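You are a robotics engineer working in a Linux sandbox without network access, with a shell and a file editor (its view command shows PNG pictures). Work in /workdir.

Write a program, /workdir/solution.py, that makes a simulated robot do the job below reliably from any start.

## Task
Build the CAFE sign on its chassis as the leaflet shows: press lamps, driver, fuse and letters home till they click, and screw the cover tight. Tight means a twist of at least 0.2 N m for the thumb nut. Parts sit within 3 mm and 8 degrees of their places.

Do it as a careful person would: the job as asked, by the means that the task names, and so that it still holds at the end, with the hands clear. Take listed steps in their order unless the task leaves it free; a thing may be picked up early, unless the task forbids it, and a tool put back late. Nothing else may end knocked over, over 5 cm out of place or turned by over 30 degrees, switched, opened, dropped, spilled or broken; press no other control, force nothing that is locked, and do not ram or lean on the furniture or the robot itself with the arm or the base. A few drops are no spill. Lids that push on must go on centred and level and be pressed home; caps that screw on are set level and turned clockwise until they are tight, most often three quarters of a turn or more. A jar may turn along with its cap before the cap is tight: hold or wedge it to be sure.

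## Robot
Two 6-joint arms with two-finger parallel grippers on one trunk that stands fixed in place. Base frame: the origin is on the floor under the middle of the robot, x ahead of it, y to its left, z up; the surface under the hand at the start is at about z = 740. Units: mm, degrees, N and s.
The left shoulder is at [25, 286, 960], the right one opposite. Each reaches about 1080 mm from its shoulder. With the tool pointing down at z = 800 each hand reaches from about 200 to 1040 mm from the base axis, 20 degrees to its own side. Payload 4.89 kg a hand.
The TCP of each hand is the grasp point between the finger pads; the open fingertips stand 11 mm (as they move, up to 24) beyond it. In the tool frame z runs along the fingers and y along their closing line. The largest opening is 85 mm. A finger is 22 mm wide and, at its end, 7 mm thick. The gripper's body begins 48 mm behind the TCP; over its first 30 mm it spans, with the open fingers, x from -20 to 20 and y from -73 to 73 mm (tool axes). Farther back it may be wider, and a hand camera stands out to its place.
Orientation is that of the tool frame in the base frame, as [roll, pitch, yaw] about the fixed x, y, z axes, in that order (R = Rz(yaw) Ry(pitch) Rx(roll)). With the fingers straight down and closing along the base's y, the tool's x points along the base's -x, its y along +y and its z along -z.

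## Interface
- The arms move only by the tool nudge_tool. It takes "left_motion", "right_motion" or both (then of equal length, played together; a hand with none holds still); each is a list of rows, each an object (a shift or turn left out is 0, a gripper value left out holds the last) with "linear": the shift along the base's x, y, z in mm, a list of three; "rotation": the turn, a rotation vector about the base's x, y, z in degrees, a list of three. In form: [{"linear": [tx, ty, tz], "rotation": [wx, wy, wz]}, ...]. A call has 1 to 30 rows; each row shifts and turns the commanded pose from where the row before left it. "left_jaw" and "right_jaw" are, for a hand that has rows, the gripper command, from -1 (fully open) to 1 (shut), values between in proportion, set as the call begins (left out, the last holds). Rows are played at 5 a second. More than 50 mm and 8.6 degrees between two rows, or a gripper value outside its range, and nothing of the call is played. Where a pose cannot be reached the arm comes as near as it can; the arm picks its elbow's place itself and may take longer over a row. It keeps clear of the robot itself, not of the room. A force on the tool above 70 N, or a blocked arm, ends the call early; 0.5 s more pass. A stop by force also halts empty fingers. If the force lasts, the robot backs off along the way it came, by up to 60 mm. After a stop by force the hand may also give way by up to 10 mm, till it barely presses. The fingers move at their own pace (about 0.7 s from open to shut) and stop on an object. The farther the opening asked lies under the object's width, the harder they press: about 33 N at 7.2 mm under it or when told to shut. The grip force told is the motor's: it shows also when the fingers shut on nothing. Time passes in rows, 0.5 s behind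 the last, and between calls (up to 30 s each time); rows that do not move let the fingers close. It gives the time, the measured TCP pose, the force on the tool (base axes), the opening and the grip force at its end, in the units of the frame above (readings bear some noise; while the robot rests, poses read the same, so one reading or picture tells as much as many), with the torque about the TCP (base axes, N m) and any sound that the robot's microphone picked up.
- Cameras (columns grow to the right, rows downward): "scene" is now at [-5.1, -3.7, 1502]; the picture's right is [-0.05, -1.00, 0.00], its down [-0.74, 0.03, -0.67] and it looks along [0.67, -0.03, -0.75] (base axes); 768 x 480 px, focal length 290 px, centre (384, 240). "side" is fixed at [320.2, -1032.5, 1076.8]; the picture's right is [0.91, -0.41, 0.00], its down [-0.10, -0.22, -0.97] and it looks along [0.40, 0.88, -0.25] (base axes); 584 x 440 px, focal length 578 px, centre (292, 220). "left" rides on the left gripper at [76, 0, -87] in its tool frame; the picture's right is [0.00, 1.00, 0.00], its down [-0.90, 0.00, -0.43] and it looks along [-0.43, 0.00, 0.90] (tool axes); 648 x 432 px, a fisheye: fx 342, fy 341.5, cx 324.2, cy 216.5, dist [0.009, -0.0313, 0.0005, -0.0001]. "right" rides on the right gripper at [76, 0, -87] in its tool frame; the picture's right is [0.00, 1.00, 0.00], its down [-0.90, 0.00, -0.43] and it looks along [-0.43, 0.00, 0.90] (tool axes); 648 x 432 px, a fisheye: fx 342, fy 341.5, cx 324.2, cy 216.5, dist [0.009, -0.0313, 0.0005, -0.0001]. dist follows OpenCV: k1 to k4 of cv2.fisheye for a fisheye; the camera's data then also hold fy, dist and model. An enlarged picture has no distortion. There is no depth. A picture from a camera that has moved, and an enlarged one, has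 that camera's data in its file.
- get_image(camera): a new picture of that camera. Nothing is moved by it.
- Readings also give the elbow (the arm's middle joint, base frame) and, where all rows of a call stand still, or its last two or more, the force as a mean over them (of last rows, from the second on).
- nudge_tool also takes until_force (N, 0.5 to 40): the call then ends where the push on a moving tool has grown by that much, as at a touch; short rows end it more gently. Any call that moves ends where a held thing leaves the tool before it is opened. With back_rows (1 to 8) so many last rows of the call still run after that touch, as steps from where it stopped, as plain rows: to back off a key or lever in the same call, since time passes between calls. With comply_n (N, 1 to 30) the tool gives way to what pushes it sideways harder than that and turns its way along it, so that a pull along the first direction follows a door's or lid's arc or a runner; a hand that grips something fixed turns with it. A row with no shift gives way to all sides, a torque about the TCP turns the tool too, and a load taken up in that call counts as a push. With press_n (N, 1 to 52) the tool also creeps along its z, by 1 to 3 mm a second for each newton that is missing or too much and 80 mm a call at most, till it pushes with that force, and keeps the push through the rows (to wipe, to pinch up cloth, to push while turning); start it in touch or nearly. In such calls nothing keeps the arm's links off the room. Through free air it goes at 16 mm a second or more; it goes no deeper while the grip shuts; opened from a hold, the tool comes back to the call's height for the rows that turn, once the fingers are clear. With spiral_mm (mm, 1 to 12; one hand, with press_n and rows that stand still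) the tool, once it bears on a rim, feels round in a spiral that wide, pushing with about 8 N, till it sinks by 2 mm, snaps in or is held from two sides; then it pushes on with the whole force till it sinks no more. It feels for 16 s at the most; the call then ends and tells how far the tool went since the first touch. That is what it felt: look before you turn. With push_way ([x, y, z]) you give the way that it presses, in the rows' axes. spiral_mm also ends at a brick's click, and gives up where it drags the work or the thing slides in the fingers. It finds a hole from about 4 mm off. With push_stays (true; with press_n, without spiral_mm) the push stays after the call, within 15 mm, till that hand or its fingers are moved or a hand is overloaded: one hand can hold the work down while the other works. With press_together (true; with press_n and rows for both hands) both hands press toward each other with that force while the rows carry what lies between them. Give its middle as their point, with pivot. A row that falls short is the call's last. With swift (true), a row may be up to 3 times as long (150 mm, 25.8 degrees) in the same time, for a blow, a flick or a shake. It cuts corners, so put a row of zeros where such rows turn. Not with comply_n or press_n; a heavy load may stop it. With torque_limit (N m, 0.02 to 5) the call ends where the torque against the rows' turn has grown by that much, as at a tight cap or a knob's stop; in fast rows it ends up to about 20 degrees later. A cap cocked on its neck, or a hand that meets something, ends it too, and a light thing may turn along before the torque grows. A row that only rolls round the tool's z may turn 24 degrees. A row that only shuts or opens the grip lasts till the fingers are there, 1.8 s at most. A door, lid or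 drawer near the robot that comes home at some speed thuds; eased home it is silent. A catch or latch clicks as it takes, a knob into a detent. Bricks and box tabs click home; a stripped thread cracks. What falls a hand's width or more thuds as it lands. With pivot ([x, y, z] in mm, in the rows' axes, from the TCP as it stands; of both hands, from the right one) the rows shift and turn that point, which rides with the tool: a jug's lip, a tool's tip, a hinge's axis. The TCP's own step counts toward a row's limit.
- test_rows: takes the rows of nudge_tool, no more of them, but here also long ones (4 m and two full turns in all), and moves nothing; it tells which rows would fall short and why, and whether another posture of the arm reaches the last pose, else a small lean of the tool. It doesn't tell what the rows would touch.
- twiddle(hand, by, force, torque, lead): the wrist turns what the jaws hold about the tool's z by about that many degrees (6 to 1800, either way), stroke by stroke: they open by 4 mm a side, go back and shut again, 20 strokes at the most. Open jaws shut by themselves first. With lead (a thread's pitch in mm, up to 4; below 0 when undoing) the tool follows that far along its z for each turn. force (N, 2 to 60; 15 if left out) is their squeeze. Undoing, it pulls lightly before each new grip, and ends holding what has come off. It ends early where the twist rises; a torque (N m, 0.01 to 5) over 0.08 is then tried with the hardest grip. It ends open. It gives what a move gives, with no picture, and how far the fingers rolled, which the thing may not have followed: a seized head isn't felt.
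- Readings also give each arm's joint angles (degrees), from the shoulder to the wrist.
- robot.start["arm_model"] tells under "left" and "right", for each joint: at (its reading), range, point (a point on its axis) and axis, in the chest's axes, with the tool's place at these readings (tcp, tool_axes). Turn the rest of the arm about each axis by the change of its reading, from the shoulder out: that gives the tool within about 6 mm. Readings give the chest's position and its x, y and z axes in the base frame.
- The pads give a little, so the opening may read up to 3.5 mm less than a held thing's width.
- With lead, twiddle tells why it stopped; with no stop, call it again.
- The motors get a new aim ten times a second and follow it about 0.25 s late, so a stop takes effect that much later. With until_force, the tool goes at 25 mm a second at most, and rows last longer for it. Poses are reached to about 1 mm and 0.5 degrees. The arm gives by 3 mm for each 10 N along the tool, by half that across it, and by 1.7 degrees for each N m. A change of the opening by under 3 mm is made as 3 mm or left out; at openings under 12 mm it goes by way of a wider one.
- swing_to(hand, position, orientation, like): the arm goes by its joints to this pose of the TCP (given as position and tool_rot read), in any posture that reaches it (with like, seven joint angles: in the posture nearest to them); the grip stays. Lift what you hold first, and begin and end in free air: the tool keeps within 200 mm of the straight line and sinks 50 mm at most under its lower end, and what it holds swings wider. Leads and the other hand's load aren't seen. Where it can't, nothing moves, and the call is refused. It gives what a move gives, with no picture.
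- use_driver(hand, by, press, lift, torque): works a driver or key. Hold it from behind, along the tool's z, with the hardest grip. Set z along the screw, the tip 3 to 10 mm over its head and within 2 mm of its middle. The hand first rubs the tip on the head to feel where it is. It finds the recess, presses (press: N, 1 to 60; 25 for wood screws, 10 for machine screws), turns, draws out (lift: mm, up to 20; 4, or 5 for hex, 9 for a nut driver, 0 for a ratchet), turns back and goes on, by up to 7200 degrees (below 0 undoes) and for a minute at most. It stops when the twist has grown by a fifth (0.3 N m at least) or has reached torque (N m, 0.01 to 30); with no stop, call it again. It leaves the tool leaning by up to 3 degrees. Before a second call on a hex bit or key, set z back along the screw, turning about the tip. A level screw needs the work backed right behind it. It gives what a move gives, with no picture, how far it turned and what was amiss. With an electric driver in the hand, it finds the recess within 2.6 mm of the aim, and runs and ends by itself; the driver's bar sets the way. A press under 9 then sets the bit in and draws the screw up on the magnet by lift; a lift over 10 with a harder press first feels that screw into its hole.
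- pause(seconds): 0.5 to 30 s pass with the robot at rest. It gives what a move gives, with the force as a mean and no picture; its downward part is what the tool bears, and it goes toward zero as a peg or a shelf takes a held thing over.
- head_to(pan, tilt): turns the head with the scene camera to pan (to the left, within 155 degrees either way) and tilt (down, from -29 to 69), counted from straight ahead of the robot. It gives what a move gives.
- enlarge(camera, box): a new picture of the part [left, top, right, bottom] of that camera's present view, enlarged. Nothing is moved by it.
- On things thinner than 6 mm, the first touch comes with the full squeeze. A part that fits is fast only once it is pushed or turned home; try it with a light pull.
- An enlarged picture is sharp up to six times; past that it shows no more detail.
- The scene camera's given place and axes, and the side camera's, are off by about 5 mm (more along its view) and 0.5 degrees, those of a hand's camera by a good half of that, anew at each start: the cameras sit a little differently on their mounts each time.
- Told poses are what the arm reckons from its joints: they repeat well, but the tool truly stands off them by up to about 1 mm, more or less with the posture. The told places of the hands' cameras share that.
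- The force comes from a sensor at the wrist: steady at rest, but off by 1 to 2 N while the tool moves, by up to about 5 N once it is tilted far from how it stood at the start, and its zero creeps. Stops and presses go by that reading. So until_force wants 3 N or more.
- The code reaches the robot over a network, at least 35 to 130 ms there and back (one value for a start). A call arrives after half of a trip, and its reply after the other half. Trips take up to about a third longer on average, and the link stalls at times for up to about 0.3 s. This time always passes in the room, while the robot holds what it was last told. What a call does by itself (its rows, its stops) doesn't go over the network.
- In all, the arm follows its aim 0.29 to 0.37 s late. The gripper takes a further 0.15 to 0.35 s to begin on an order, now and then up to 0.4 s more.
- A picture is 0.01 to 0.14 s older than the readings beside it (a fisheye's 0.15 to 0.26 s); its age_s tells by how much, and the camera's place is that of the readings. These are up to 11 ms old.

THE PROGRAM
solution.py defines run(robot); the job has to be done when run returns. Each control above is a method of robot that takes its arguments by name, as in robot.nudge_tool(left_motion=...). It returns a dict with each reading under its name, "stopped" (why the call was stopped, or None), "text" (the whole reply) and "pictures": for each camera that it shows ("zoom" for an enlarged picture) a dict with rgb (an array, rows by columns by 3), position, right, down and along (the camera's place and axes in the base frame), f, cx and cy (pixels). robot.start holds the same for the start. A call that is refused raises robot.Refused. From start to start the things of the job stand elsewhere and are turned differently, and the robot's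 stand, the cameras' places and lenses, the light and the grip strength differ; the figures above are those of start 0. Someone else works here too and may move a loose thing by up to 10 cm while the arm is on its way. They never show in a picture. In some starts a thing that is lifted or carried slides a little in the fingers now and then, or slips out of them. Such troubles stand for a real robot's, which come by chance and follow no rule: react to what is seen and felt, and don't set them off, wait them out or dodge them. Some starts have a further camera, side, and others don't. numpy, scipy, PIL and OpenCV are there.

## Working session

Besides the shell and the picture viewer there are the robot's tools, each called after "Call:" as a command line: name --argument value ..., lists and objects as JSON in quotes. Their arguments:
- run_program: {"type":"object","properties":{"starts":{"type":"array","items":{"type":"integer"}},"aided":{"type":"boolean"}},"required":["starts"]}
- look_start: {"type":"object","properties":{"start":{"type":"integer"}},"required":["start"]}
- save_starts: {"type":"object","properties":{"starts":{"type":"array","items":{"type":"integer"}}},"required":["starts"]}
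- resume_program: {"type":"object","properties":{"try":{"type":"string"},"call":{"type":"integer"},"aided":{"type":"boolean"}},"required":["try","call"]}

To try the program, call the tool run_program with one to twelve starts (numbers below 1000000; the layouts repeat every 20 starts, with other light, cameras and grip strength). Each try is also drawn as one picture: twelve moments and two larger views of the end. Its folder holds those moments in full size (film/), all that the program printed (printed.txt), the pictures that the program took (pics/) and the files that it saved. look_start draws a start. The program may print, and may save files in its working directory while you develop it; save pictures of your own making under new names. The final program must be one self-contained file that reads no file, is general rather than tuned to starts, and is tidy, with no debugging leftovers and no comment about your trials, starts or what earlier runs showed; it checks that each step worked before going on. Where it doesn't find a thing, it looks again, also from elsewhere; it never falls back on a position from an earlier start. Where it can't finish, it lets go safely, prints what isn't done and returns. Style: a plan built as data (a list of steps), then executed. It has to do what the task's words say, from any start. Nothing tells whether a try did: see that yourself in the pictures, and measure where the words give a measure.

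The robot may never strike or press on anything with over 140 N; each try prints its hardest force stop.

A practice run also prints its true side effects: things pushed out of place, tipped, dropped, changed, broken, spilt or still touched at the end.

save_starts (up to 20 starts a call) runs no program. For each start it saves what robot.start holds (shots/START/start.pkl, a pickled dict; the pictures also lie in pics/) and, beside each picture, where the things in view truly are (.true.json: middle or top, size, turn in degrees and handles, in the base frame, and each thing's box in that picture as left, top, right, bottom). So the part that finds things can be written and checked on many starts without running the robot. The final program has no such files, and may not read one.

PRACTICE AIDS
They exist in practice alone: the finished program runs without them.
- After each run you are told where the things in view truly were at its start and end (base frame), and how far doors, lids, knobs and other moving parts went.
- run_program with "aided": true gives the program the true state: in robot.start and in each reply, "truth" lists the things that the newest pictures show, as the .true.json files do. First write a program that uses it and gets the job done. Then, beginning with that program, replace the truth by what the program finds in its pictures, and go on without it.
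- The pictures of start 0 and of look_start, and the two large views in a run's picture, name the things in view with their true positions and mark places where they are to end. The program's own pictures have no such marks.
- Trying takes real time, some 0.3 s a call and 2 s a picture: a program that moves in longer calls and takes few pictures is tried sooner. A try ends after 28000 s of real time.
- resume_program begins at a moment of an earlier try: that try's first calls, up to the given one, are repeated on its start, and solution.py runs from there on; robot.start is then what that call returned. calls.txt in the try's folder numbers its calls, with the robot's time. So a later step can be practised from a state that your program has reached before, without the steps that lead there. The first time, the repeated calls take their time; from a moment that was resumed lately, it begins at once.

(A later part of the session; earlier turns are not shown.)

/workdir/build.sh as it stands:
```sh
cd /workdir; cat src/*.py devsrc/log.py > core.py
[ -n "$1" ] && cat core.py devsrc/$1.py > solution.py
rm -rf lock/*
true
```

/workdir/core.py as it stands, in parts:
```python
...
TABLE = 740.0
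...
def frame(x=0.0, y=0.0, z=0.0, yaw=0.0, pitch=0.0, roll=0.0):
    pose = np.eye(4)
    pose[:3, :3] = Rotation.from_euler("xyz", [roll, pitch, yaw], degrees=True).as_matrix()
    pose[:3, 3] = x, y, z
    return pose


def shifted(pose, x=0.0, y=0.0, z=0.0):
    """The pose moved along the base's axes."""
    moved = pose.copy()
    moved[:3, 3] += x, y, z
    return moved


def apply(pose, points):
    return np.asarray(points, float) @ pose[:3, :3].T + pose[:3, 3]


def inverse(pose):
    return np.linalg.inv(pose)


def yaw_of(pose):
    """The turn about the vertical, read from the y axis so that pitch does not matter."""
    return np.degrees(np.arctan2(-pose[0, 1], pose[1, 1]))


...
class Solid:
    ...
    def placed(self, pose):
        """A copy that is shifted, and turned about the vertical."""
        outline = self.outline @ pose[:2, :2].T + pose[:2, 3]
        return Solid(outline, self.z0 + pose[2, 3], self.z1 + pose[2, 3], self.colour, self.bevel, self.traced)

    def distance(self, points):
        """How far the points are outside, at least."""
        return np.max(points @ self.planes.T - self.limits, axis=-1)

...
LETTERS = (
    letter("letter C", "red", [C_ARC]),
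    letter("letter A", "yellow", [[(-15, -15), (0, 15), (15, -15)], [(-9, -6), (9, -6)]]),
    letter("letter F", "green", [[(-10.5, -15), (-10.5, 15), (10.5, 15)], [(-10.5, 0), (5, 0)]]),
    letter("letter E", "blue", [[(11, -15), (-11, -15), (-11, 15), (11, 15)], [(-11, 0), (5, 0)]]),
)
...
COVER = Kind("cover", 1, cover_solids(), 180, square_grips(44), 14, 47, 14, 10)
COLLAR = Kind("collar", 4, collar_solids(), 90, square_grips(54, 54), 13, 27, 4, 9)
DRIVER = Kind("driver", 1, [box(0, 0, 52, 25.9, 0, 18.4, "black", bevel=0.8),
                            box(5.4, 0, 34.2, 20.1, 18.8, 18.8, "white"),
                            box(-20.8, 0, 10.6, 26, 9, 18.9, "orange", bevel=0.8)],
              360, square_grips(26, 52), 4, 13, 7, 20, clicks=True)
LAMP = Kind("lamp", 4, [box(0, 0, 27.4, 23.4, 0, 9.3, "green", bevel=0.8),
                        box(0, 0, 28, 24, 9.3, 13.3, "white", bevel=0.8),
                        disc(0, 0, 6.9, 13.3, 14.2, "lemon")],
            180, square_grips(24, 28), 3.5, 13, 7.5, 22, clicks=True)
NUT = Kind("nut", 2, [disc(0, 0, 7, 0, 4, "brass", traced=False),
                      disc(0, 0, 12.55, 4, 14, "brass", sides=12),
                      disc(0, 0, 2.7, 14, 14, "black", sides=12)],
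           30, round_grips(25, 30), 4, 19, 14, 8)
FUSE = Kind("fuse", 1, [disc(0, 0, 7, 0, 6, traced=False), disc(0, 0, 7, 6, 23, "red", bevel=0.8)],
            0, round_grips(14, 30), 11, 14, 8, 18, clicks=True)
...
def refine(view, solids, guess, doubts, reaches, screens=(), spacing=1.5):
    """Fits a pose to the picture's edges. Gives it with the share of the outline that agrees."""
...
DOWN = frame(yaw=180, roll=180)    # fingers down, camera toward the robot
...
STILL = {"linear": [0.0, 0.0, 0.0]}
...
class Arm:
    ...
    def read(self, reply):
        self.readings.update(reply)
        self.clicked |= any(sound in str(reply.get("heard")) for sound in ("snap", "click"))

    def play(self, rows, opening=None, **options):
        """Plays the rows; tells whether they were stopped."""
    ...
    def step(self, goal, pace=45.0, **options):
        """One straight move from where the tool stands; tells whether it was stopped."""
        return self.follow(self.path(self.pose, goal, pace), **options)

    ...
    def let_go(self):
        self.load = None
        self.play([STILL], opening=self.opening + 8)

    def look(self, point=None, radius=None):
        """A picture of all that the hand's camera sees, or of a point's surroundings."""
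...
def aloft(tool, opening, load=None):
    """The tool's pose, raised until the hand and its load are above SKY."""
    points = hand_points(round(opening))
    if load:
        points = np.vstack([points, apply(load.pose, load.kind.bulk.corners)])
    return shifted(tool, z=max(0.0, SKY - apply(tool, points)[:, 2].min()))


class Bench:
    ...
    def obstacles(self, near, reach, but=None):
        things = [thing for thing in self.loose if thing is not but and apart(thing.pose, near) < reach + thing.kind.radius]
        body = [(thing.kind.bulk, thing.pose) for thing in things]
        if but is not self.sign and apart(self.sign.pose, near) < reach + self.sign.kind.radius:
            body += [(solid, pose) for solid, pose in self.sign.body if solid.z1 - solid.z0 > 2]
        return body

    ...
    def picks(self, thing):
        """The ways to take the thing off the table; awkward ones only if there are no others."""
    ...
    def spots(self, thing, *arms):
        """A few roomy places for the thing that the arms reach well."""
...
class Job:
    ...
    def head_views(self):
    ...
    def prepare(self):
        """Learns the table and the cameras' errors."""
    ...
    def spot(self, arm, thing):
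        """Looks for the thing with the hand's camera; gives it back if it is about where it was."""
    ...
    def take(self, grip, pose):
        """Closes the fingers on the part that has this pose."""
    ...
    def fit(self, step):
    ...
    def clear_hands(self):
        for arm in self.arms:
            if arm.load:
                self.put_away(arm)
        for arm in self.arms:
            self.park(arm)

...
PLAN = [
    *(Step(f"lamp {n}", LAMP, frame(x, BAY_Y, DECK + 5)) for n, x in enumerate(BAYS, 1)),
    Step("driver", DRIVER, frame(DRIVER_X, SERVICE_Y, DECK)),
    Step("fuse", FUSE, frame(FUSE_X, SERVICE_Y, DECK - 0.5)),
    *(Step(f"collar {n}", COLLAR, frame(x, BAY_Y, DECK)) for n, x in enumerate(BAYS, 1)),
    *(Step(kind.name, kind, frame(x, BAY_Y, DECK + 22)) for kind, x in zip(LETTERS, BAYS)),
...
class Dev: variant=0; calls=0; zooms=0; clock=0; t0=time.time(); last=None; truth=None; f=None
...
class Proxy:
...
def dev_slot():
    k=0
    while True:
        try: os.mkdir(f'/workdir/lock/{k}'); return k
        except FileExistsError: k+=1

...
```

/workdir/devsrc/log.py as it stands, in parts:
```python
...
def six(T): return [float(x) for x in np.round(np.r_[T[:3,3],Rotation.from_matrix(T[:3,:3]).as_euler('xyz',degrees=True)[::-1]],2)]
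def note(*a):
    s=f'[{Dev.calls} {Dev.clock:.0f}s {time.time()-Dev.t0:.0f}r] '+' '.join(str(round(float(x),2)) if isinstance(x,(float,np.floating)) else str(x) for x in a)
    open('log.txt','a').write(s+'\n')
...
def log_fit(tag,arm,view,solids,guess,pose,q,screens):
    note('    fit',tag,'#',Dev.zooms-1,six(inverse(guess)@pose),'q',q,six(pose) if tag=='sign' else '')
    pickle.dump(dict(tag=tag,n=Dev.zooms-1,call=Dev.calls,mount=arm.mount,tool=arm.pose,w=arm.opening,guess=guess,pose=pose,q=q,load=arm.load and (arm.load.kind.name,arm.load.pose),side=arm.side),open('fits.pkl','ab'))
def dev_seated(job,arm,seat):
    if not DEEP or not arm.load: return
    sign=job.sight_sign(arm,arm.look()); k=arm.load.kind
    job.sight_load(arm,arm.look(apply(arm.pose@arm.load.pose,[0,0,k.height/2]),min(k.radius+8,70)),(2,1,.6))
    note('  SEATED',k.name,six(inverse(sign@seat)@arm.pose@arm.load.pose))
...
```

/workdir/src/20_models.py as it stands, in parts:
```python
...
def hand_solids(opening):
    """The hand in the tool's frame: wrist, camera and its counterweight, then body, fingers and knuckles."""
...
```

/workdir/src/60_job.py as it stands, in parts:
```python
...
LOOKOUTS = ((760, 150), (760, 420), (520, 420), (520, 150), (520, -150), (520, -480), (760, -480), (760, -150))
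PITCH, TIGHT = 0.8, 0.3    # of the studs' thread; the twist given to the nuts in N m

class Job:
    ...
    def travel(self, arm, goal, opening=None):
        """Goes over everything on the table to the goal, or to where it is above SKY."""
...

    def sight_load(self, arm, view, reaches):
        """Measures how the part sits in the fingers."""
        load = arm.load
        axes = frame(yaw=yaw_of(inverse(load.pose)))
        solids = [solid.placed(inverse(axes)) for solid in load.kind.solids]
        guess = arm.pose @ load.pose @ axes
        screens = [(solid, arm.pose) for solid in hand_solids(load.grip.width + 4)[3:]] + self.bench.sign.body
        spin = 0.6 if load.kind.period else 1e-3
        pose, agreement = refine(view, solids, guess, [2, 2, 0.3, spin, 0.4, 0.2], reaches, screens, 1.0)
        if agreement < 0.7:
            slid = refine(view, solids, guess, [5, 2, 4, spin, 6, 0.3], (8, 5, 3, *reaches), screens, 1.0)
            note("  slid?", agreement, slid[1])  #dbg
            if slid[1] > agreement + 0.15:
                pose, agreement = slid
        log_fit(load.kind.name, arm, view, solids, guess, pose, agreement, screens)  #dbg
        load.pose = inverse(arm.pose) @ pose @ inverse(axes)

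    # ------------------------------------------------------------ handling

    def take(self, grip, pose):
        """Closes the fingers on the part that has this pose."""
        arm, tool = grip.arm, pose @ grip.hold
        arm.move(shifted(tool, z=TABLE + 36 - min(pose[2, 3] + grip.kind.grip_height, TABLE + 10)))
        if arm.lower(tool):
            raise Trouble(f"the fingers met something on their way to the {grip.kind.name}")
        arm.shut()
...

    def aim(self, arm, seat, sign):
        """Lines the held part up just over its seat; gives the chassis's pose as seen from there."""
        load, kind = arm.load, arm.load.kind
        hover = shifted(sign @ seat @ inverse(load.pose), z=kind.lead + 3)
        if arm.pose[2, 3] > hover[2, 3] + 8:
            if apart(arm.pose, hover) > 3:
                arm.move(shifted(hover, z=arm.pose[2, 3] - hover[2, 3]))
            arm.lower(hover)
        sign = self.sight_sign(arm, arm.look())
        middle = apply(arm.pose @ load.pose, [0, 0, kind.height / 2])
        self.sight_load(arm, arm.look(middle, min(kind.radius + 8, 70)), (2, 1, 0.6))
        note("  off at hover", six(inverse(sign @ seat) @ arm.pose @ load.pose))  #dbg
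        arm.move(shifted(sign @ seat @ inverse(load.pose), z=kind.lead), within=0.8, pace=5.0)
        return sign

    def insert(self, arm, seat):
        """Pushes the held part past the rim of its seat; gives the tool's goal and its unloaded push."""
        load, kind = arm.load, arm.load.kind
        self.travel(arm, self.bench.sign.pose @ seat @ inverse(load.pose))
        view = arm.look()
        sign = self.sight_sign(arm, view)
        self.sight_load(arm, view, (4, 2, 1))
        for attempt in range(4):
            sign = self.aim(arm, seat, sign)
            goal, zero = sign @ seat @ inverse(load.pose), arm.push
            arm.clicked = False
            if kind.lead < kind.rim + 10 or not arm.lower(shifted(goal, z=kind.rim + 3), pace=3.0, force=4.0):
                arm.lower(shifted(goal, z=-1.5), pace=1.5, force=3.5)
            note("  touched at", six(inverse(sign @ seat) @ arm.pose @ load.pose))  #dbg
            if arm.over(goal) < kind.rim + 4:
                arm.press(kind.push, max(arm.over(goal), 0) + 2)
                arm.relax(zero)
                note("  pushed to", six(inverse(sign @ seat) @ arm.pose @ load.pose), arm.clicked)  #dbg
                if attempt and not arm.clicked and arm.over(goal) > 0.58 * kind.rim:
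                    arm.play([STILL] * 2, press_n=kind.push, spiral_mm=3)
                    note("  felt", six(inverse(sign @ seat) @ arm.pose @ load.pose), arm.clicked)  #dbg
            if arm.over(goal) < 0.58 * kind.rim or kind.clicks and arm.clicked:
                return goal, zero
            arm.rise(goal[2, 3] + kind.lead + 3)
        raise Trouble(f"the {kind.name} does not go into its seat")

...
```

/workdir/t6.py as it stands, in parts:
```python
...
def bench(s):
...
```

```bash
cd /workdir; sed -n 84,104p runs/014_start212/log.txt | cut -c1-200; cat an.py; cat pic.py mont.py; cat shots/0/pics/*scene*.true.json | head -60
```

```text
[74 109s 134r]       . l 3 [0.0, 0.0, 76.1] {} -> [596.2, 322.3, 843.3] [-179.7, -0.1, -143.7] F [-0.5, -0.4, -0.3] T [0.06, -0.08, -0.02] w 24.1  
[75 113s 138r]       . l 16 [198.2, -384.9, -0.5] {} -> [794.4, -63.7, 842.8] [179.9, 0.2, 90.2] F [-0.1, 0.5, 0.0] T [-0.08, -0.03, -0.01] w 24.1  
[76 113s 140r]     fit sign # 18 [-0.61, 0.69, 0.09, 0.03, -0.09, -0.1] q 0.87 [763.81, -26.33, 740.09, -89.4, -0.09, -0.1]
[76 113s 141r]   slid? 0.64 0.72
[76 113s 141r]     fit lamp # 18 [-2.28, 0.12, -0.07, -0.24, 0.05, 0.01] q 0.64 
[77 115s 143r]       . l 7 [0.7, -0.5, -32.8] {'force': 5.0} -> [795.5, -64.3, 810.5] [179.9, -0.3, 90.8] F [0.1, -0.4, 0.3] T [0.05, 0.0, 0.0] w 24.1  
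[78 115s 145r]     fit sign # 19 [0.25, -0.82, -0.8, -0.04, -0.05, -0.03] q 0.85 [763.0, -26.6, 739.2, -89.44, -0.05, -0.03]
[79 115s 148r]   slid? 0.66 0.66
[79 115s 148r]     fit lamp # 20 [-0.03, -0.12, 0.03, -0.08, 0.12, 0.0] q 0.66 
[79 115s 148r]   off at hover [-0.37, 1.24, 17.46, -0.08, 0.53, 0.14]
[80 116s 149r]       . l 1 [-1.2, -0.2, -4.4] {} -> [794.6, -64.1, 806.4] [-179.6, 0.2, 90.8] F [0.0, -0.2, 0.5] T [0.03, -0.01, 0.01] w 24.1  
[81 118s 150r]       . l 10 [-0.3, -0.4, -14.8] {'force': 3.5} -> [794.6, -64.6, 800.0] [179.9, 0.2, 90.9] F [-0.4, 0.0, 2.0] T [-0.01, -0.05, 0.01] w 24.1 stopped in row 7 (left hand): the force on t
[81 118s 150r]   touched at [0.14, 0.34, 6.93, 0.02, 0.03, 0.14]
[82 122s 154r]       . l 16 [0.0, 0.0, -15.5] {'force': 22} -> [794.9, -64.4, 793.3] [179.7, 0.2, 90.8] F [-0.8, 1.3, 16.7] T [0.09, 0.04, -0.01] w 24.1  {'heard': 'snap'}
[83 123s 156r]       . l 1 [0.0, 0.0, 4.6] {} -> [795.0, -64.4, 793.3] [179.9, 0.2, 90.9] F [-2.0, 1.1, 10.5] T [0.01, -0.03, -0.01] w 24.1  
[84 124s 157r]       . l 1 [0.0, 0.0, 2.7] {} -> [795.0, -64.4, 793.3] [179.9, 0.2, 90.9] F [-0.1, 0.0, 4.8] T [0.0, -0.04, 0.01] w 24.1  
[85 125s 158r]       . l 1 [0.0, 0.0, 1.0] {} -> [794.9, -64.3, 793.3] [179.8, 0.3, 90.9] F [2.5, -0.7, 2.8] T [-0.02, -0.09, 0.01] w 24.1  
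[85 125s 158r]   pushed to [-0.11, 0.69, 0.23, 0.02, -0.07, 0.24] True
[86 126s 159r]       . l 1 [0.0, 0.0, 0.0] {'t_jaw': 0.24} -> [794.8, -64.4, 791.8] [179.8, 0.2, 90.9] F [-0.3, 0.2, 0.3] T [-0.03, -0.06, 0.01] w 32.8  
[87 127s 160r]       . l 2 [0.0, 0.0, 47.3] {} -> [794.4, -64.2, 839.1] [179.8, 0.3, 90.9] F [-0.1, -0.5, -0.1] T [0.06, -0.03, -0.01] w 32.8  
[87 127s 160r] DONE lamp 3
from dv import *
import collections
KN={k.name:k for k in (*PARTS,CHASSIS)}
def fits(run):
    out=[];f=open(f'runs/{run}/fits.pkl','rb')
    while True:
        try: out.append(pickle.load(f))
        except EOFError: return out
def records(run):
    """each fit with view, seated list"""
    Z=zooms(run); seated=[]; sign=None; i=0
    for r in fits(run):
        r['path']=Z[r['n']]; r['seated']=list(seated)
        if r['tag']=='sign': sign=r['pose']
        r['sign']=sign
        if r['tag'].startswith('free'):
            rel=inverse(sign)@r['guess']; st=PLAN[i]; i+=1
            r['seat']=st.seat@frame(yaw=yaw_of(rel)); seated.append((st.kind,r['seat'])); r['seated']=list(seated)
            last['seated']=list(seated)
        last=r
        yield r
def view(r): return View(load(r['path']),r['mount'])
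def sign_solids(r): return CHASSIS.solids+[s.placed(p) for k,p in r['seated'] for s in k.solids]
def screens(r):
    b=[(s,r['tool']) for s in hand_solids(round(r['w']))[3:]]
    if r['load'] and r['tag']=='sign': b+=[(s,r['tool']@r['load'][1]) for s in KN[r['load'][0]].solids]
    return b
def residuals(v,solids,pose,scr,reach,spacing,stats,tag):
    o=Outline(v,solids,pose,scr,spacing); e=o.trace(pose,reach); err=-e.errors(pose)
    for p,x,sc in zip(e.points,err,e.scale):
        d=[abs(s.distance(p))-(0.3 if s.z1==s.z0 else 0) if s.traced else 9 for s in solids]; i=int(np.argmin(d)); s=solids[i]
        j=int(np.argmax(s.normals@p[:2]-s.limits[:-2])); n=s.normals[j]
        side='r' if len(s.normals)>4 else ('+x','+y','-x','-y')[int(round(np.arctan2(n[1],n[0])/np.pi*2))%4]
        lev='flat' if s.z1==s.z0 else 'top' if p[2]>s.z1-1.3*s.bevel-.2 else 'low' if p[2]<s.z0+1.3*s.bevel+.2 else 'mid'
        stats[(tag,i,s.colour,lev,side)].append(x)
    return e
def report(stats,least=20):
    for k in sorted(stats):
        x=np.array(stats[k])
        if len(x)>=least: print(k,len(x),np.round(np.percentile(x,[25,50,75]),2))
def overlay(v,e,pose):
    im=np.ascontiguousarray(v.rgb.clip(0,255).astype(np.uint8))
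    for u in v.project(apply(pose,e.points)): cv2.circle(im,(int(round(u[0]*16)),int(round(u[1]*16))),14,(255,0,255),-1,cv2.LINE_AA,4)
    return im
# pic.py run call... : path of the picture taken at (or last before) that call
import sys,re,glob
def path(run,call):
    L=open(f'/workdir/runs/{run}/calls.txt').read().splitlines()
    n=sum('enlarge' in l for l in L if re.match(r'\s*\d+',l) and int(re.match(r'\s*(\d+)',l)[1])<=call)
    return sorted(glob.glob(f'/workdir/runs/{run}/pics/*zoom.png'))[n-1]
if __name__=='__main__': print(*[path(sys.argv[1],int(c)) for c in sys.argv[2:]])
import sys
from PIL import Image
def mont(files,cols,out='v/a.png',scale=1):
    ims=[Image.open(f).convert('RGB') for f in files]
    ims=[i.resize((int(i.width*scale),int(i.height*scale)),Image.LANCZOS) for i in ims] if scale!=1 else ims
    w=max(i.width for i in ims);h=max(i.height for i in ims)
    W=Image.new('RGB',(w*cols,h*((len(ims)+cols-1)//cols)))
    for j,i in enumerate(ims): W.paste(i,((j%cols)*w,(j//cols)*h))
    W.save(out)
if __name__=='__main__': mont(sys.argv[3:],int(sys.argv[1]),scale=float(sys.argv[2]))
{"time_s": 0.0, "things": [{"name": "sign chassis", "centre": [744.0, -122.0, 772.0], "size": [310.0, 138.0, 64.0], "yaw": -92.0, "tilt": 0, "foot_top_z": [740.0, 804.0], "box": [361, 208, 450, 239]}, {"name": "driver cover", "centre": [788.0, 132.0, 754.0], "size": [134.0, 44.0, 28.0], "yaw": -64.0, "tilt": 0, "foot_top_z": [740.0, 768.0], "box": [315, 205, 354, 229]}, {"name": "letter collar", "centre": [657.0, 307.0, 754.0], "size": [54.0, 54.0, 28.0], "yaw": -15.0, "tilt": 0, "foot_top_z": [740.0, 768.0], "box": [269, 235, 292, 255]}, {"name": "letter collar", "centre": [754.0, 369.0, 754.0], "size": [54.0, 54.0, 28.0], "yaw": -148.0, "tilt": 0, "foot_top_z": [740.0,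 768.0], "box": [257, 215, 279, 235]}, {"name": "letter collar", "centre": [619.0, 208.0, 754.0], "size": [54.0, 54.0, 28.0], "yaw": -118.0, "tilt": 0, "foot_top_z": [740.0, 768.0], "box": [296, 242, 321, 263]}, {"name": "letter collar", "centre": [843.0, 258.0, 754.0], "size": [54.0, 54.0, 28.0], "yaw": 18.0, "tilt": 0, "foot_top_z": [740.0, 768.0], "box": [294, 199, 312, 217]}, {"name": "lamp module", "centre": [589.0, 18.0, 748.0], "size": [28.0, 24.0, 16.0], "yaw": 128.0, "tilt": 0, "foot_top_z": [740.0, 756.0], "box": [361, 253, 372, 264]}, {"name": "letter face", "centre": [814.0, -357.0, 750.0], "size": [54.0, 54.0, 20.0], "yaw": -50.0, "tilt": 0, "foot_top_z": [740.0, 760.0], "box": [453, 201, 473, 216]}, {"name": "lamp module", "centre": [618.0, -274.0, 748.0], "size": [28.0, 24.0, 16.0], "yaw": 163.0, "tilt": 0, "foot_top_z": [740.0, 756.0], "box": [448, 244, 457, 254]}, {"name": "letter face", "centre": [754.0, -588.0, 750.0], "size": [54.0, 54.0, 20.0], "yaw": 8.0, "tilt": 0, "foot_top_z": [740.0, 760.0], "box": [521, 210, 539, 224]}, {"name": "lamp module", "centre": [541.0, 194.0, 748.0], "size": [28.0, 24.0, 16.0], "yaw": 112.0, "tilt": 0, "foot_top_z": [740.0, 756.0], "box": [305, 267, 316, 278]}, {"name": "letter face", "centre": [724.0, -424.0, 750.0], "size": [54.0, 54.0, 20.0], "yaw": -84.0, "tilt": 0, "foot_top_z": [740.0, 760.0], "box": [477, 217, 498, 232]}, {"name": "lamp module", "centre": [671.0, -338.0, 748.0], "size": [28.0, 24.0, 16.0], "yaw": 38.0, "tilt": 0, "foot_top_z": [740.0, 756.0], "box": [462, 232, 473, 242]}, {"name": "letter face", "centre": [557.0, -134.0, 750.0], "size": [54.0, 54.0, 20.0], "yaw": -34.0, "tilt": 0, "foot_top_z": [740.0, 760.0], "box": [402, 254, 425, 274]}, {"name": "lamp driver", "centre": [664.0, 109.0, 749.0],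 "size": [52.0, 26.0, 19.0], "yaw": -31.0, "tilt": 0, "foot_top_z": [740.0, 759.0], "box": [332, 234, 347, 250]}, {"name": "fuse cartridge", "centre": [662.0, -433.0, 751.0], "size": [14.0, 14.0, 23.0], "yaw": 66.0, "tilt": 0, "foot_top_z": [740.0, 763.0]}]}
```

```bash
cd /workdir; python3 - <<'E'
import re
p='src/60_job.py'; s=open(p).read()
old=s[s.index('    def sight_load('):s.index('    # ------------------------------------------------------------ handling')]
new='''    def sight_load(self, arm, doubts, view=None):
        """Measures how the part sits in the fingers, in a close view unless one is given."""
        load, kind = arm.load, arm.load.kind
        reaches = (6, 3, 1.5, 1) if view else (3, 1.5, 0.8, 0.6)
        view = view or arm.look(apply(arm.pose @ load.pose, [0, 0, kind.height / 2]), min(kind.radius + 8, 70))
        axes = frame(yaw=yaw_of(inverse(load.pose)))
        solids = [solid.placed(inverse(axes)) for solid in kind.solids]
        guess = arm.pose @ load.pose @ axes
        screens = [(solid, arm.pose) for solid in hand_solids(load.grip.width + 4)[3:]] + self.bench.sign.body
        pose, agreement = refine(view, solids, guess, [*doubts, 0.6 if kind.period else 1e-3, 0.4, 0.2], reaches, screens, 1.0)
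        if doubts is SLID: note("    (aside)", six(inverse(guess) @ refine(view, solids, guess, [*ASIDE, 0.6 if kind.period else 1e-3, 0.4, 0.2], reaches, screens, 1.0)[0]))  #dbg
        log_fit(kind.name, arm, view, solids, guess, pose, agreement, screens)  #dbg
        load.pose = inverse(arm.pose) @ pose @ inverse(axes)

'''
s=s.replace(old,new)
s=s.replace('''PITCH, TIGHT = 0.8, 0.3 ''','''# How far a held part may have moved along the pads, across them and down. One camera can hardly
# tell the first from the last: a part sits aside after a grip or a push, and slides while it is carried.
ASIDE, SLID = (2, 2, 0.3), (0.1, 1, 5)
PITCH, TIGHT = 0.8, 0.3 ''')
s=s.replace('''    def aim(self, arm, seat, sign):''','''    def aim(self, arm, seat, sign, doubts):''')
s=s.replace('''        middle = apply(arm.pose @ load.pose, [0, 0, kind.height / 2])
        self.sight_load(arm, arm.look(middle, min(kind.radius + 8, 70)), (2, 1, 0.6))
''','''        self.sight_load(arm, doubts)
''')
s=s.replace('''        load, kind = arm.load, arm.load.kind
        self.travel(arm, self.bench.sign.pose @ seat @ inverse(load.pose))
''','''        load, kind = arm.load, arm.load.kind
        self.sight_load(arm, ASIDE)
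        self.travel(arm, self.bench.sign.pose @ seat @ inverse(load.pose))
''')
s=s.replace("self.sight_load(arm, view, (4, 2, 1))","self.sight_load(arm, SLID, view)")
s=s.replace("sign = self.aim(arm, seat, sign)","sign = self.aim(arm, seat, sign, ASIDE if attempt else SLID)")
open(p,'w').write(s)
p='devsrc/log.py'; s=open(p).read()
s=s.replace("job.sight_load(arm,arm.look(apply(arm.pose@arm.load.pose,[0,0,k.height/2]),min(k.radius+8,70)),(2,1,.6))","job.sight_load(arm,ASIDE)")
open(p,'w').write(s)
E
cat devsrc/run1.py; cat t3.py | head -40; cat dv.py; cat lg.sh; cat touches.py
```

```text
DEEP=True
Dev.save=False
def screw(self,arm,seat,zero):
    arm.lower(shifted(arm.pose,z=-12),pace=1.0,force=8.0); note('nut pushed',six(inverse(seat)@arm.pose@arm.load.pose))
    arm.play([{'rotation':[0,0,-15]}]*4,press_n=6); note('nut turned',six(inverse(seat)@arm.pose@arm.load.pose))
    arm.load=None
    for i in range(3):
        r=self.robot.twiddle(hand=arm.side,by=1800,lead=0.8,torque=0.3); arm.readings.update(r); log_call(arm,[STILL],{},r); arm.look(arm.pose[:3,3]-[0,0,15],30)
        note(repr(r['stopped']),repr(r['text'][:300]))
        if r['stopped']: break
Job.screw=screw
def run(robot):
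    k=dev_slot(); Dev.variant=k
    job=Job(Proxy(robot))
    steps=[[0,1,2,3,6,10],[0,1,2,3,7,11],[8,9,12,13,14,15],[6,7,10,11,14,16]][k%4]
    try:
        job.prepare(); job.draw_near(PLAN)
        for i in steps: job.fit(PLAN[i])
    except Exception: note(traceback.format_exc()); print(traceback.format_exc()[-500:])
    print(steps,Dev.clock,time.time()-Dev.t0)
from dv import *
import json
np.set_printoptions(suppress=True,linewidth=150,precision=2)
NAME={'chassis':'sign chassis','cover':'driver cover','collar':'letter collar','lamp':'lamp module','driver':'lamp driver','fuse':'fuse cartridge'}
ground=np.array([[x,y,740.] for x in range(600,900,12) for y in range(-500,500,12)])
ims=[]
for s in (0,2,4,6,8,9,13,18):
    Z=zooms(f'009_start{s}'); L=layout(s); t=time.time()
    m=Map([View(load(z)) for z in Z[:3]],(450,-780),(1150,800),2.0,ground,[(x,frame(380,y,1150,180,0,180)) for y in (380,-380) for x in hand_solids(85)])
    t1=time.time()-t; out=[]
    im=(np.dstack([m.like('table'),m.like('white'),m.like('black')+m.like('slate')*.5])*255).clip(0,255).astype(np.uint8)
    room=Room(m)
    for kind in (CHASSIS,*PARTS):
        if kind is COVER: room.find_leaflet(); out.append(f'wall {room.wall} leaflet {six(room.leaflet[0][1])} {np.ptp(room.leaflet[0][0].outline,axis=0)}'); im[~m.open]//=2
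        if kind is CHASSIS:
            c=Map(m.views,(450,-780),(1150,800),5.0,ground).match(CHASSIS,np.array([780.,0]),400); c=m.sharpen(m.match(CHASSIS,c.pose[:2,3],30)); m.explain(c.body)
        for th in ([c] if kind is CHASSIS else m.find(kind,kind.count+1)):
            T=[x for x in L if x['name']==NAME.get(kind.name,'letter face')]
            x=min(T,key=lambda x:np.hypot(*(x['centre'][:2]-th.pose[:2,3]))); d=th.pose[:2,3]-x['centre'][:2]
            (th.score<.7 or kind is CHASSIS) and out.append(f"{kind.name[-6:]} {th.score:.2f} "+(f"({d[0]:.0f},{d[1]:.0f},{wrap(yaw_of(th.pose)-x['yaw'],kind.period or 1):.0f})" if np.hypot(*d)<30 else f'?{th.pose[:2,3].round()}'))
            cv2.circle(im,tuple(int(c) for c in m.cells(th.pose[:3,3])),3,(255,255,0),-1)
    print(s,round(t1,1),round(time.time()-t,1),'; '.join(out)); ims.append(im[::-1,::-1].transpose(1,0,2))
save(ims,2,.9)
import glob,json,pickle,time,sys
from core import *
from dev import load
from lay import layout
from PIL import Image
I=np.eye(4)
def zooms(run): return sorted(glob.glob(f'/workdir/runs/{run}/pics/*zoom.png'))
def own(kind): return [(s,I) for s in kind.solids]
def toolof(view): # tool pose from told camera
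    C=np.eye(4); C[:3,:3]=np.array([[0,1,0],[-.9033,0,-.429],[-.429,0,.9033]]).T; C[:3,3]=[76.5,0,-86.6]
    return view.told@inverse(C)
def hand(tool,w): return [(s,tool) for s in hand_solids(w)[3:]]
def draw(view,items,screens=(),reach=1.0,img=None):
    im=np.ascontiguousarray(view.rgb.clip(0,255).astype(np.uint8)) if img is None else img
    for body,pose,scr in items:
        p,_,_=outline_of(view,body,pose,scr,1.5)
        for u in view.project(p): cv2.circle(im,(int(round(u[0]*16)),int(round(u[1]*16))),12,(255,0,255),-1,cv2.LINE_AA,4)
    return im
def save(ims,cols,scale=1,out='/workdir/v/a.png'):
    ims=[cv2.resize(np.asarray(i).clip(0,255).astype(np.uint8),None,fx=scale,fy=scale,interpolation=cv2.INTER_AREA) for i in ims]
    w=max(i.shape[1] for i in ims);h=max(i.shape[0] for i in ims)
    W=Image.new('RGB',(w*cols,h*((len(ims)+cols-1)//cols)))
    for j,i in enumerate(ims): W.paste(Image.fromarray(i),((j%cols)*w,(j//cols)*h))
    W.save(out)
def six(T): return np.round(np.r_[T[:3,3],Rotation.from_matrix(T[:3,:3]).as_euler('xyz',degrees=True)[::-1]],2)
def calib(views,pose,body,reaches=(6,3,1.5,.8,.6),w=85):
    mount=I; guess=pose
    for reach in reaches:
        for v in views: v.pose=v.told@mount
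        E=[trace(v,body,pose,reach,hand(toolof(v),w),2.0) for v in views]
        c=solve(lambda c:np.concatenate([e.errors(guess@frame(c[0],c[1],0,c[2]),e.view.told@frame(*c[3:])) for e in E]),[10,10,3,3,3,3,.4,.4,.4],reach/5)
        pose=guess@frame(c[0],c[1],0,c[2]); mount=frame(*c[3:])
    for v in views: v.pose=v.told@mount
    return pose,mount,E
# lg.sh run : the log without moves and fits
grep -v "      \.\|    fit \|spotted\|slid?\|off at hover" runs/$1/log.txt | sed 's/ [0-9]*r\]/]/' | cut -c1-${2:-150}
import re,sys,ast,numpy as np,collections
from scipy.spatial.transform import Rotation
dv=float(sys.argv[1]); out=collections.defaultdict(list)
for run in sys.argv[2:]:
    for l in open(f'runs/{run}/log.txt'):
        m=re.search(r'\] (\w+).* route (\w+) (\d+) (-?\d+) \[.*\] True (\[.*\])',l)
        if m: name=m[1]; yaw=ast.literal_eval(m[5])[3]; turn=int(m[3]); n=0
        m=re.search(r'touched at (\[.*\])',l)
        if m: t=ast.literal_eval(m[1]); n+=1
        m=re.search(r'pushed to (\[.*\]) (\w+)',l)
        if m:
            p=ast.literal_eval(m[1]); R=Rotation.from_euler('z',yaw,degrees=True).as_matrix()[:2,:2]
            c=R@t[:2]-[0,dv]; out[name].append((run[-4:],n,np.round(c,1).tolist(),round((turn+yaw)%360),t[2],p[2],m[2][0]))
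for k,v in out.items():
    print(k,len(v),'first-try',sum(1 for i,x in enumerate(v) if x[1]==1 and (i+1==len(v) or v[i+1][1]==1)),'of',sum(x[1]==1 for x in v))
    if k in ('lamp','driver','fuse','cover','nut'): print('  ',' | '.join(f'{x[0]} {x[2]} {x[3]} {x[4]:.1f}>{x[5]:.1f}{x[6]}' for x in v))
    else: print('  ',' | '.join(f'{x[4]:.1f}>{x[5]:.1f}{x[6]}' for x in v))
```

```bash
cd /workdir; cat > devsrc/drops.py <<'E'
DEEP=False
Dev.save=False
def around(job,arm,place):
    place=np.array(place[:2],float)-arm.base[:2]; place=arm.base[:2]+place*min(1,840/np.linalg.norm(place)); out=[]
    for turn in (-110,0,110):
        job.travel(arm,frame(*place,TABLE+150,turn)@frame(x=-30)@DOWN,opening=85); arm.play([STILL]); v=arm.look()
        out.append(dict(n=Dev.zooms-1,mount=arm.mount,tool=arm.pose,w=arm.opening))
    return out
def run(robot):
    k=dev_slot(); rng=np.random.default_rng(k+10)
    job=Job(Proxy(robot)); b=job.bench
    fitted=[[0,1,6],[0,4,5,6,10],[],[1,2,7,8]][k%4]
    C,A,F,E=LETTERS
    drops=[[LAMP,DRIVER,FUSE,NUT,C,COLLAR,COVER,LAMP,NUT,A,COLLAR],[NUT,COVER,LAMP,A,COLLAR,LAMP,F,NUT,E,COLLAR,LAMP],[FUSE,LAMP,NUT,COVER,DRIVER,E,LAMP,NUT,COLLAR,F,LAMP],[COVER,DRIVER,NUT,LAMP,FUSE,F,COLLAR,C,NUT,LAMP,E]][k%4]
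    seated=[]
    job.prepare()
    for i in fitted:
        try: job.fit(PLAN[i]); seated.append(i)
        except Trouble as t: note('T',t); job.clear_hands()
    for j,kind in enumerate(drops):
        try:
            things=[(b.picks(t),t) for t in b.loose if t.kind is kind]; things=[(p[0][0],p[0][1],t) for p,t in things if p]
            if not things: continue
            _,grip,thing=min(things,key=lambda x:x[0]); arm=grip.arm
            job.travel(arm,thing.pose@grip.hold,opening=grip.opening); thing=job.spot(arm,thing)
            if not thing: continue
            job.take(grip,thing.pose); b.loose.remove(thing)
            onsign=j%3==2 or j==7
            if onsign: place=apply(b.sign.pose,[rng.uniform(-130,130),rng.uniform(-45,45),0])[:2]
            else: place=b.spots(thing,arm)[0]
            if np.hypot(*(place-arm.base[:2]))>880: place=arm.base[:2]+(place-arm.base[:2])*880/np.hypot(*(place-arm.base[:2]))
            tilt=rng.uniform(10,50) if onsign else rng.uniform(70,105)
            goal=frame(*place,TABLE+90,-arm.sign*70*(tilt>45))@frame(pitch=tilt)@DOWN
            job.travel(arm,frame(*place,TABLE+190,-arm.sign*70*(tilt>45))@DOWN)
            goal=aloft(goal,arm.opening,arm.load); arm.step(shifted(goal,z=70)); arm.step(goal); note('drop',kind.name,six(arm.pose),tilt,six(goal))
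            arm.let_go(); arm.play([STILL]*3,opening=85); arm.step(shifted(arm.pose,z=70)); arm.step(frame(*arm.pose[:3,3],-arm.sign*70*(tilt>45))@DOWN)
            views=around(job,arm,place)
            pickle.dump(dict(kind=kind.name,place=place,views=views,truth=Dev.truth,sign=b.sign.pose,seated=list(seated),loose=[(t.kind.name,t.pose) for t in b.loose],ground=b.room.ground,onsign=onsign),open('drops.pkl','ab'))
        except Exception as t:
            note('T',traceback.format_exc())
            try: job.clear_hands()
            except Exception: pass
    job.clear_hands(); job.head_views()
    print(Dev.clock,time.time()-Dev.t0)
E
sh build.sh drops; python3 -c "
import core as c, numpy as np
T=c.frame(0,0,0,0)@c.frame(pitch=60)@c.DOWN; print(T.round(2), c.apply(T,[76,0,-87]))"
```

```text
[[-0.5   0.   -0.87  0.  ]
 [ 0.    1.    0.    0.  ]
 [ 0.87 -0.   -0.5   0.  ]
 [ 0.    0.    0.    1.  ]] [ 37.34421013  -0.         109.31793069]
```

```bash
cd /workdir; sed -i 's/-arm.sign\*70\*(tilt>45)/-arm.sign*45*(tilt>55)/g; s/else: place=b.spots(thing,arm)\[0\]/else: place=free(b,arm,rng)/' devsrc/drops.py
cat >> devsrc/drops.py <<'E'
def free(b,arm,rng):
    P=np.c_[rng.uniform(570,660,300),arm.sign*rng.uniform(-50,420,300),np.full(300,745)]; room=np.full(300,99.)
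    for s,p in b.obstacles(b.sign.pose,np.inf): room=np.minimum(room,s.distance(apply(inverse(p),P)))
    return P[np.argmax(np.minimum(room,50)+rng.uniform(0,5,300)),:2]
E
sh build.sh drops
```

```text
(no output)
```

Call:
run_program --starts '[304,307,311,312]' --aided true

```text
start 304: the program ran to its end; ended at 571 s after 341 calls; force stops 0; side effects: gs cover on the floor; gs nut on the floor; picture: runs/015_start304/film.png
truly, at the start (base frame, mm): sign chassis middle [777.0, 89.0, 772.0], turned -81.0 degrees; driver cover middle [605.0, 487.0, 754.0], turned 83.0 degrees; letter collar middle [691.0, 446.0, 754.0], turned 13.0 degrees; letter collar middle [631.0, 227.0, 754.0], turned 75.0 degrees; letter collar middle [895.0, 463.0, 754.0], turned -73.0 degrees; letter collar middle [808.0, 378.0, 754.0], turned 14.0 degrees; lamp module middle [677.0, 560.0, 748.0], turned 112.0 degrees; letter face middle [847.0, -211.0, 750.0], turned -23.0 degrees; lamp module middle [574.0, 85.0, 748.0], turned 96.0 degrees; letter face middle [728.0, -177.0, 750.0], turned -26.0 degrees; lamp module middle [538.0, 394.0, 748.0], turned -112.0 degrees; letter face middle [824.0, -336.0, 750.0], turned 174.0 degrees; lamp module middle [618.0, 28.0, 748.0], turned -86.0 degrees; letter face middle [607.0, -267.0, 750.0], turned -46.0 degrees; lamp driver middle [660.0, 298.0, 749.0], turned -24.0 degrees; fuse cartridge middle [637.0, -18.0, 751.0], turned 140.0 degrees
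truly, at the end (base frame, mm): sign chassis middle [777.0, 89.0, 772.0], turned -81.0 degrees; driver cover middle [227.0, 131.0, 50.0], turned 45.0 degrees; letter collar middle [790.0, 201.0, 776.0], turned -81.0 degrees; letter collar middle [630.0, 228.0, 754.0], turned 73.0 degrees; letter collar middle [749.0, -20.0, 776.0], turned -85.0 degrees; letter collar middle [692.0, 384.0, 754.0], turned -137.0 degrees; lamp module middle [580.0, 238.0, 748.0], turned -5.0 degrees; letter face middle [596.0, -405.0, 750.0], turned 48.0 degrees; lamp module middle [902.0, -67.0, 748.0], turned -6.0 degrees; letter face middle [602.0, -166.0, 750.0], turned 28.0 degrees; lamp module middle [790.0, 201.0, 775.0], turned 100.0 degrees; letter face middle [824.0, -336.0, 750.0], turned 174.0 degrees; lamp module middle [802.0, 130.0, 775.0], turned -80.0 degrees; letter face middle [607.0, -267.0, 750.0], turned -46.0 degrees; lamp driver middle [684.0, 502.0, 749.0], turned 179.0 degrees; fuse cartridge middle [671.0, 200.0, 747.0], turned 12.0 degrees
570.3 701.1354384422302

start 307: the program ran to its end; ended at 542 s after 344 calls; force stops 0; side effects: none; picture: runs/015_start307/film.png
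truly, at the start (base frame, mm): sign chassis middle [782.0, 71.0, 772.0], turned -52.0 degrees; driver cover middle [583.0, 296.0, 754.0], turned -81.0 degrees; letter collar middle [669.0, 407.0, 754.0], turned 8.0 degrees; letter collar middle [731.0, 321.0, 754.0], turned -87.0 degrees; letter collar middle [792.0, 414.0, 754.0], turned -95.0 degrees; letter collar middle [909.0, 340.0, 754.0], turned -95.0 degrees; lamp module middle [598.0, 156.0, 748.0], turned -138.0 degrees; letter face middle [638.0, -172.0, 750.0], turned -173.0 degrees; lamp module middle [560.0, -222.0, 748.0], turned -26.0 degrees; letter face middle [784.0, -243.0, 750.0], turned 141.0 degrees; lamp module middle [569.0, 60.0, 748.0], turned -15.0 degrees; letter face middle [556.0, -30.0, 750.0], turned 56.0 degrees; lamp module middle [702.0, -253.0, 748.0], turned -47.0 degrees; letter face middle [758.0, -400.0, 750.0], turned -8.0 degrees; lamp driver middle [741.0, -155.0, 749.0], turned 86.0 degrees; fuse cartridge middle [849.0, -324.0, 751.0], turned 179.0 degrees
truly, at the end (base frame, mm): sign chassis middle [782.0, 71.0, 772.0], turned -52.0 degrees; driver cover middle [545.0, 86.0, 762.0], turned -46.0 degrees; letter collar middle [784.0, 119.0, 776.0], turned -52.0 degrees; letter collar middle [829.0, 62.0, 776.0], turned -142.0 degrees; letter collar middle [792.0, 414.0, 754.0], turned -95.0 degrees; letter collar middle [575.0, 384.0, 767.0], turned -135.0 degrees; lamp module middle [778.0, -469.0, 748.0], turned -145.0 degrees; letter face middle [841.0, -33.0, 775.0], turned -178.0 degrees; lamp module middle [829.0, 62.0, 775.0], turned -52.0 degrees; letter face middle [784.0, -243.0, 750.0], turned 141.0 degrees; lamp module middle [784.0, 119.0, 775.0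], turned -52.0 degrees; letter face middle [782.0, 54.0, 788.0], turned 133.0 degrees; lamp module middle [624.0, -406.0, 748.0], turned -61.0 degrees; letter face middle [731.0, -456.0, 754.0], turned 12.0 degrees; lamp driver middle [602.0, -85.0, 766.0], turned -142.0 degrees; fuse cartridge middle [599.0, -397.0, 751.0], turned 175.0 degrees
541.2 677.9902608394623

start 311: the program ran to its end; ended at 548 s after 341 calls; force stops 0; side effects: gs face green on the floor; gs cover on the floor; picture: runs/015_start311/film.png
truly, at the start (base frame, mm): sign chassis middle [747.0, 23.0, 772.0], turned -91.0 degrees; driver cover middle [564.0, 104.0, 754.0], turned -123.0 degrees; letter collar middle [652.0, 444.0, 754.0], turned 123.0 degrees; letter collar middle [871.0, 216.0, 754.0], turned 103.0 degrees; letter collar middle [750.0, 263.0, 754.0], turned 39.0 degrees; letter collar middle [855.0, 312.0, 754.0], turned 151.0 degrees; lamp module middle [551.0, -129.0, 748.0], turned 118.0 degrees; letter face middle [842.0, -318.0, 750.0], turned 113.0 degrees; lamp module middle [670.0, 232.0, 748.0], turned -19.0 degrees; letter face middle [645.0, -190.0, 750.0], turned -69.0 degrees; lamp module middle [743.0, -219.0, 748.0], turned -134.0 degrees; letter face middle [689.0, -341.0, 750.0], turned 98.0 degrees; lamp module middle [524.0, -13.0, 748.0], turned -162.0 degrees; letter face middle [875.0, -71.0, 750.0], turned -85.0 degrees; lamp driver middle [615.0, -88.0, 749.0], turned 94.0 degrees; fuse cartridge middle [620.0, -303.0, 751.0], turned -45.0 degrees
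truly, at the end (base frame, mm): sign chassis middle [747.0, 23.0, 772.0], turned -91.0 degrees; driver cover middle [273.0, -80.0, 48.0], turned -157.0 degrees; letter collar middle [780.0, 130.0, 776.0], turned -1.0 degrees; letter collar middle [868.0, 234.0, 754.0], turned 93.0 degrees; letter collar middle [750.0, 263.0, 754.0], turned 39.0 degrees; letter collar middle [564.0, 91.0, 767.0], turned -45.0 degrees; lamp module middle [623.0, -140.0, 748.0], turned 127.0 degrees; letter face middle [780.0, 130.0, 794.0], turned -91.0 degrees; lamp module middle [780.0, 130.0, 775.0], turned -91.0 degrees; letter face middle [616.0, -458.0, 750.0], turned -73.0 degrees; lamp module middle [743.0, -219.0, 748.0], turned -134.0 degrees; letter face middle [633.0, -599.0, 10.0], turned -98.0 degrees; lamp module middle [738.0, 55.0, 772.0], turned 32.0 degrees; letter face middle [892.0, 169.0, 750.0], turned 88.0 degrees; lamp driver middle [706.0, 39.0, 772.0], turned -91.0 degrees; fuse cartridge middle [706.0, -6.0, 773.0], turned 44.0 degrees
547.5 729.2642915248871

start 312: the program ran to its end; ended at 440 s after 267 calls; force stops 0; side effects: gs driver on the floor; gs cover on the floor; picture: runs/015_start312/film.png
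truly, at the start (base frame, mm): sign chassis middle [763.0, -28.0, 772.0], turned -89.0 degrees; driver cover middle [578.0, 143.0, 754.0], turned -100.0 degrees; letter collar middle [725.0, 359.0, 754.0], turned -55.0 degrees; letter collar middle [621.0, -16.0, 754.0], turned -32.0 degrees; letter collar middle [768.0, 196.0, 754.0], turned 163.0 degrees; letter collar middle [899.0, 57.0, 754.0], turned 87.0 degrees; lamp module middle [949.0, 174.0, 748.0], turned -150.0 degrees; letter face middle [560.0, -481.0, 750.0], turned 13.0 degrees; lamp module middle [597.0, 321.0, 748.0], turned -144.0 degrees; letter face middle [710.0, -441.0, 750.0], turned -144.0 degrees; lamp module middle [604.0, -110.0, 748.0], turned 154.0 degrees; letter face middle [660.0, -346.0, 750.0], turned 96.0 degrees; lamp module middle [540.0, -119.0, 748.0], turned 131.0 degrees; letter face middle [751.0, -284.0, 750.0], turned -74.0 degrees; lamp driver middle [634.0, -202.0, 749.0], turned 160.0 degrees; fuse cartridge middle [869.0, -331.0, 751.0], turned 28.0 degrees
truly, at the end (base frame, mm): sign chassis middle [763.0, -28.0, 772.0], turned -89.0 degrees; driver cover middle [0.0, -435.0, 14.0], turned -2.0 degrees; letter collar middle [735.0, 350.0, 754.0], turned -41.0 degrees; letter collar middle [746.0, -116.0, 789.0], turned 73.0 degrees; letter collar middle [768.0, 196.0, 754.0], turned 163.0 degrees; letter collar middle [899.0, 57.0, 754.0], turned 87.0 degrees; lamp module middle [949.0, 174.0, 748.0], turned -150.0 degrees; letter face middle [560.0, -481.0, 750.0], turned 13.0 degrees; lamp module middle [527.0, 115.0, 748.0], turned -139.0 degrees; letter face middle [710.0, -441.0, 750.0], turned -144.0 degrees; lamp module middle [641.0, 348.0, 748.0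], turned 88.0 degrees; letter face middle [574.0, -297.0, 750.0], turned 101.0 degrees; lamp module middle [544.0, 203.0, 748.0], turned -107.0 degrees; letter face middle [735.0, 88.0, 772.0], turned -77.0 degrees; lamp driver middle [548.0, -310.0, 9.0], turned -54.0 degrees; fuse cartridge middle [522.0, -431.0, 747.0], turned 135.0 degrees
440.1 492.1233606338501
```

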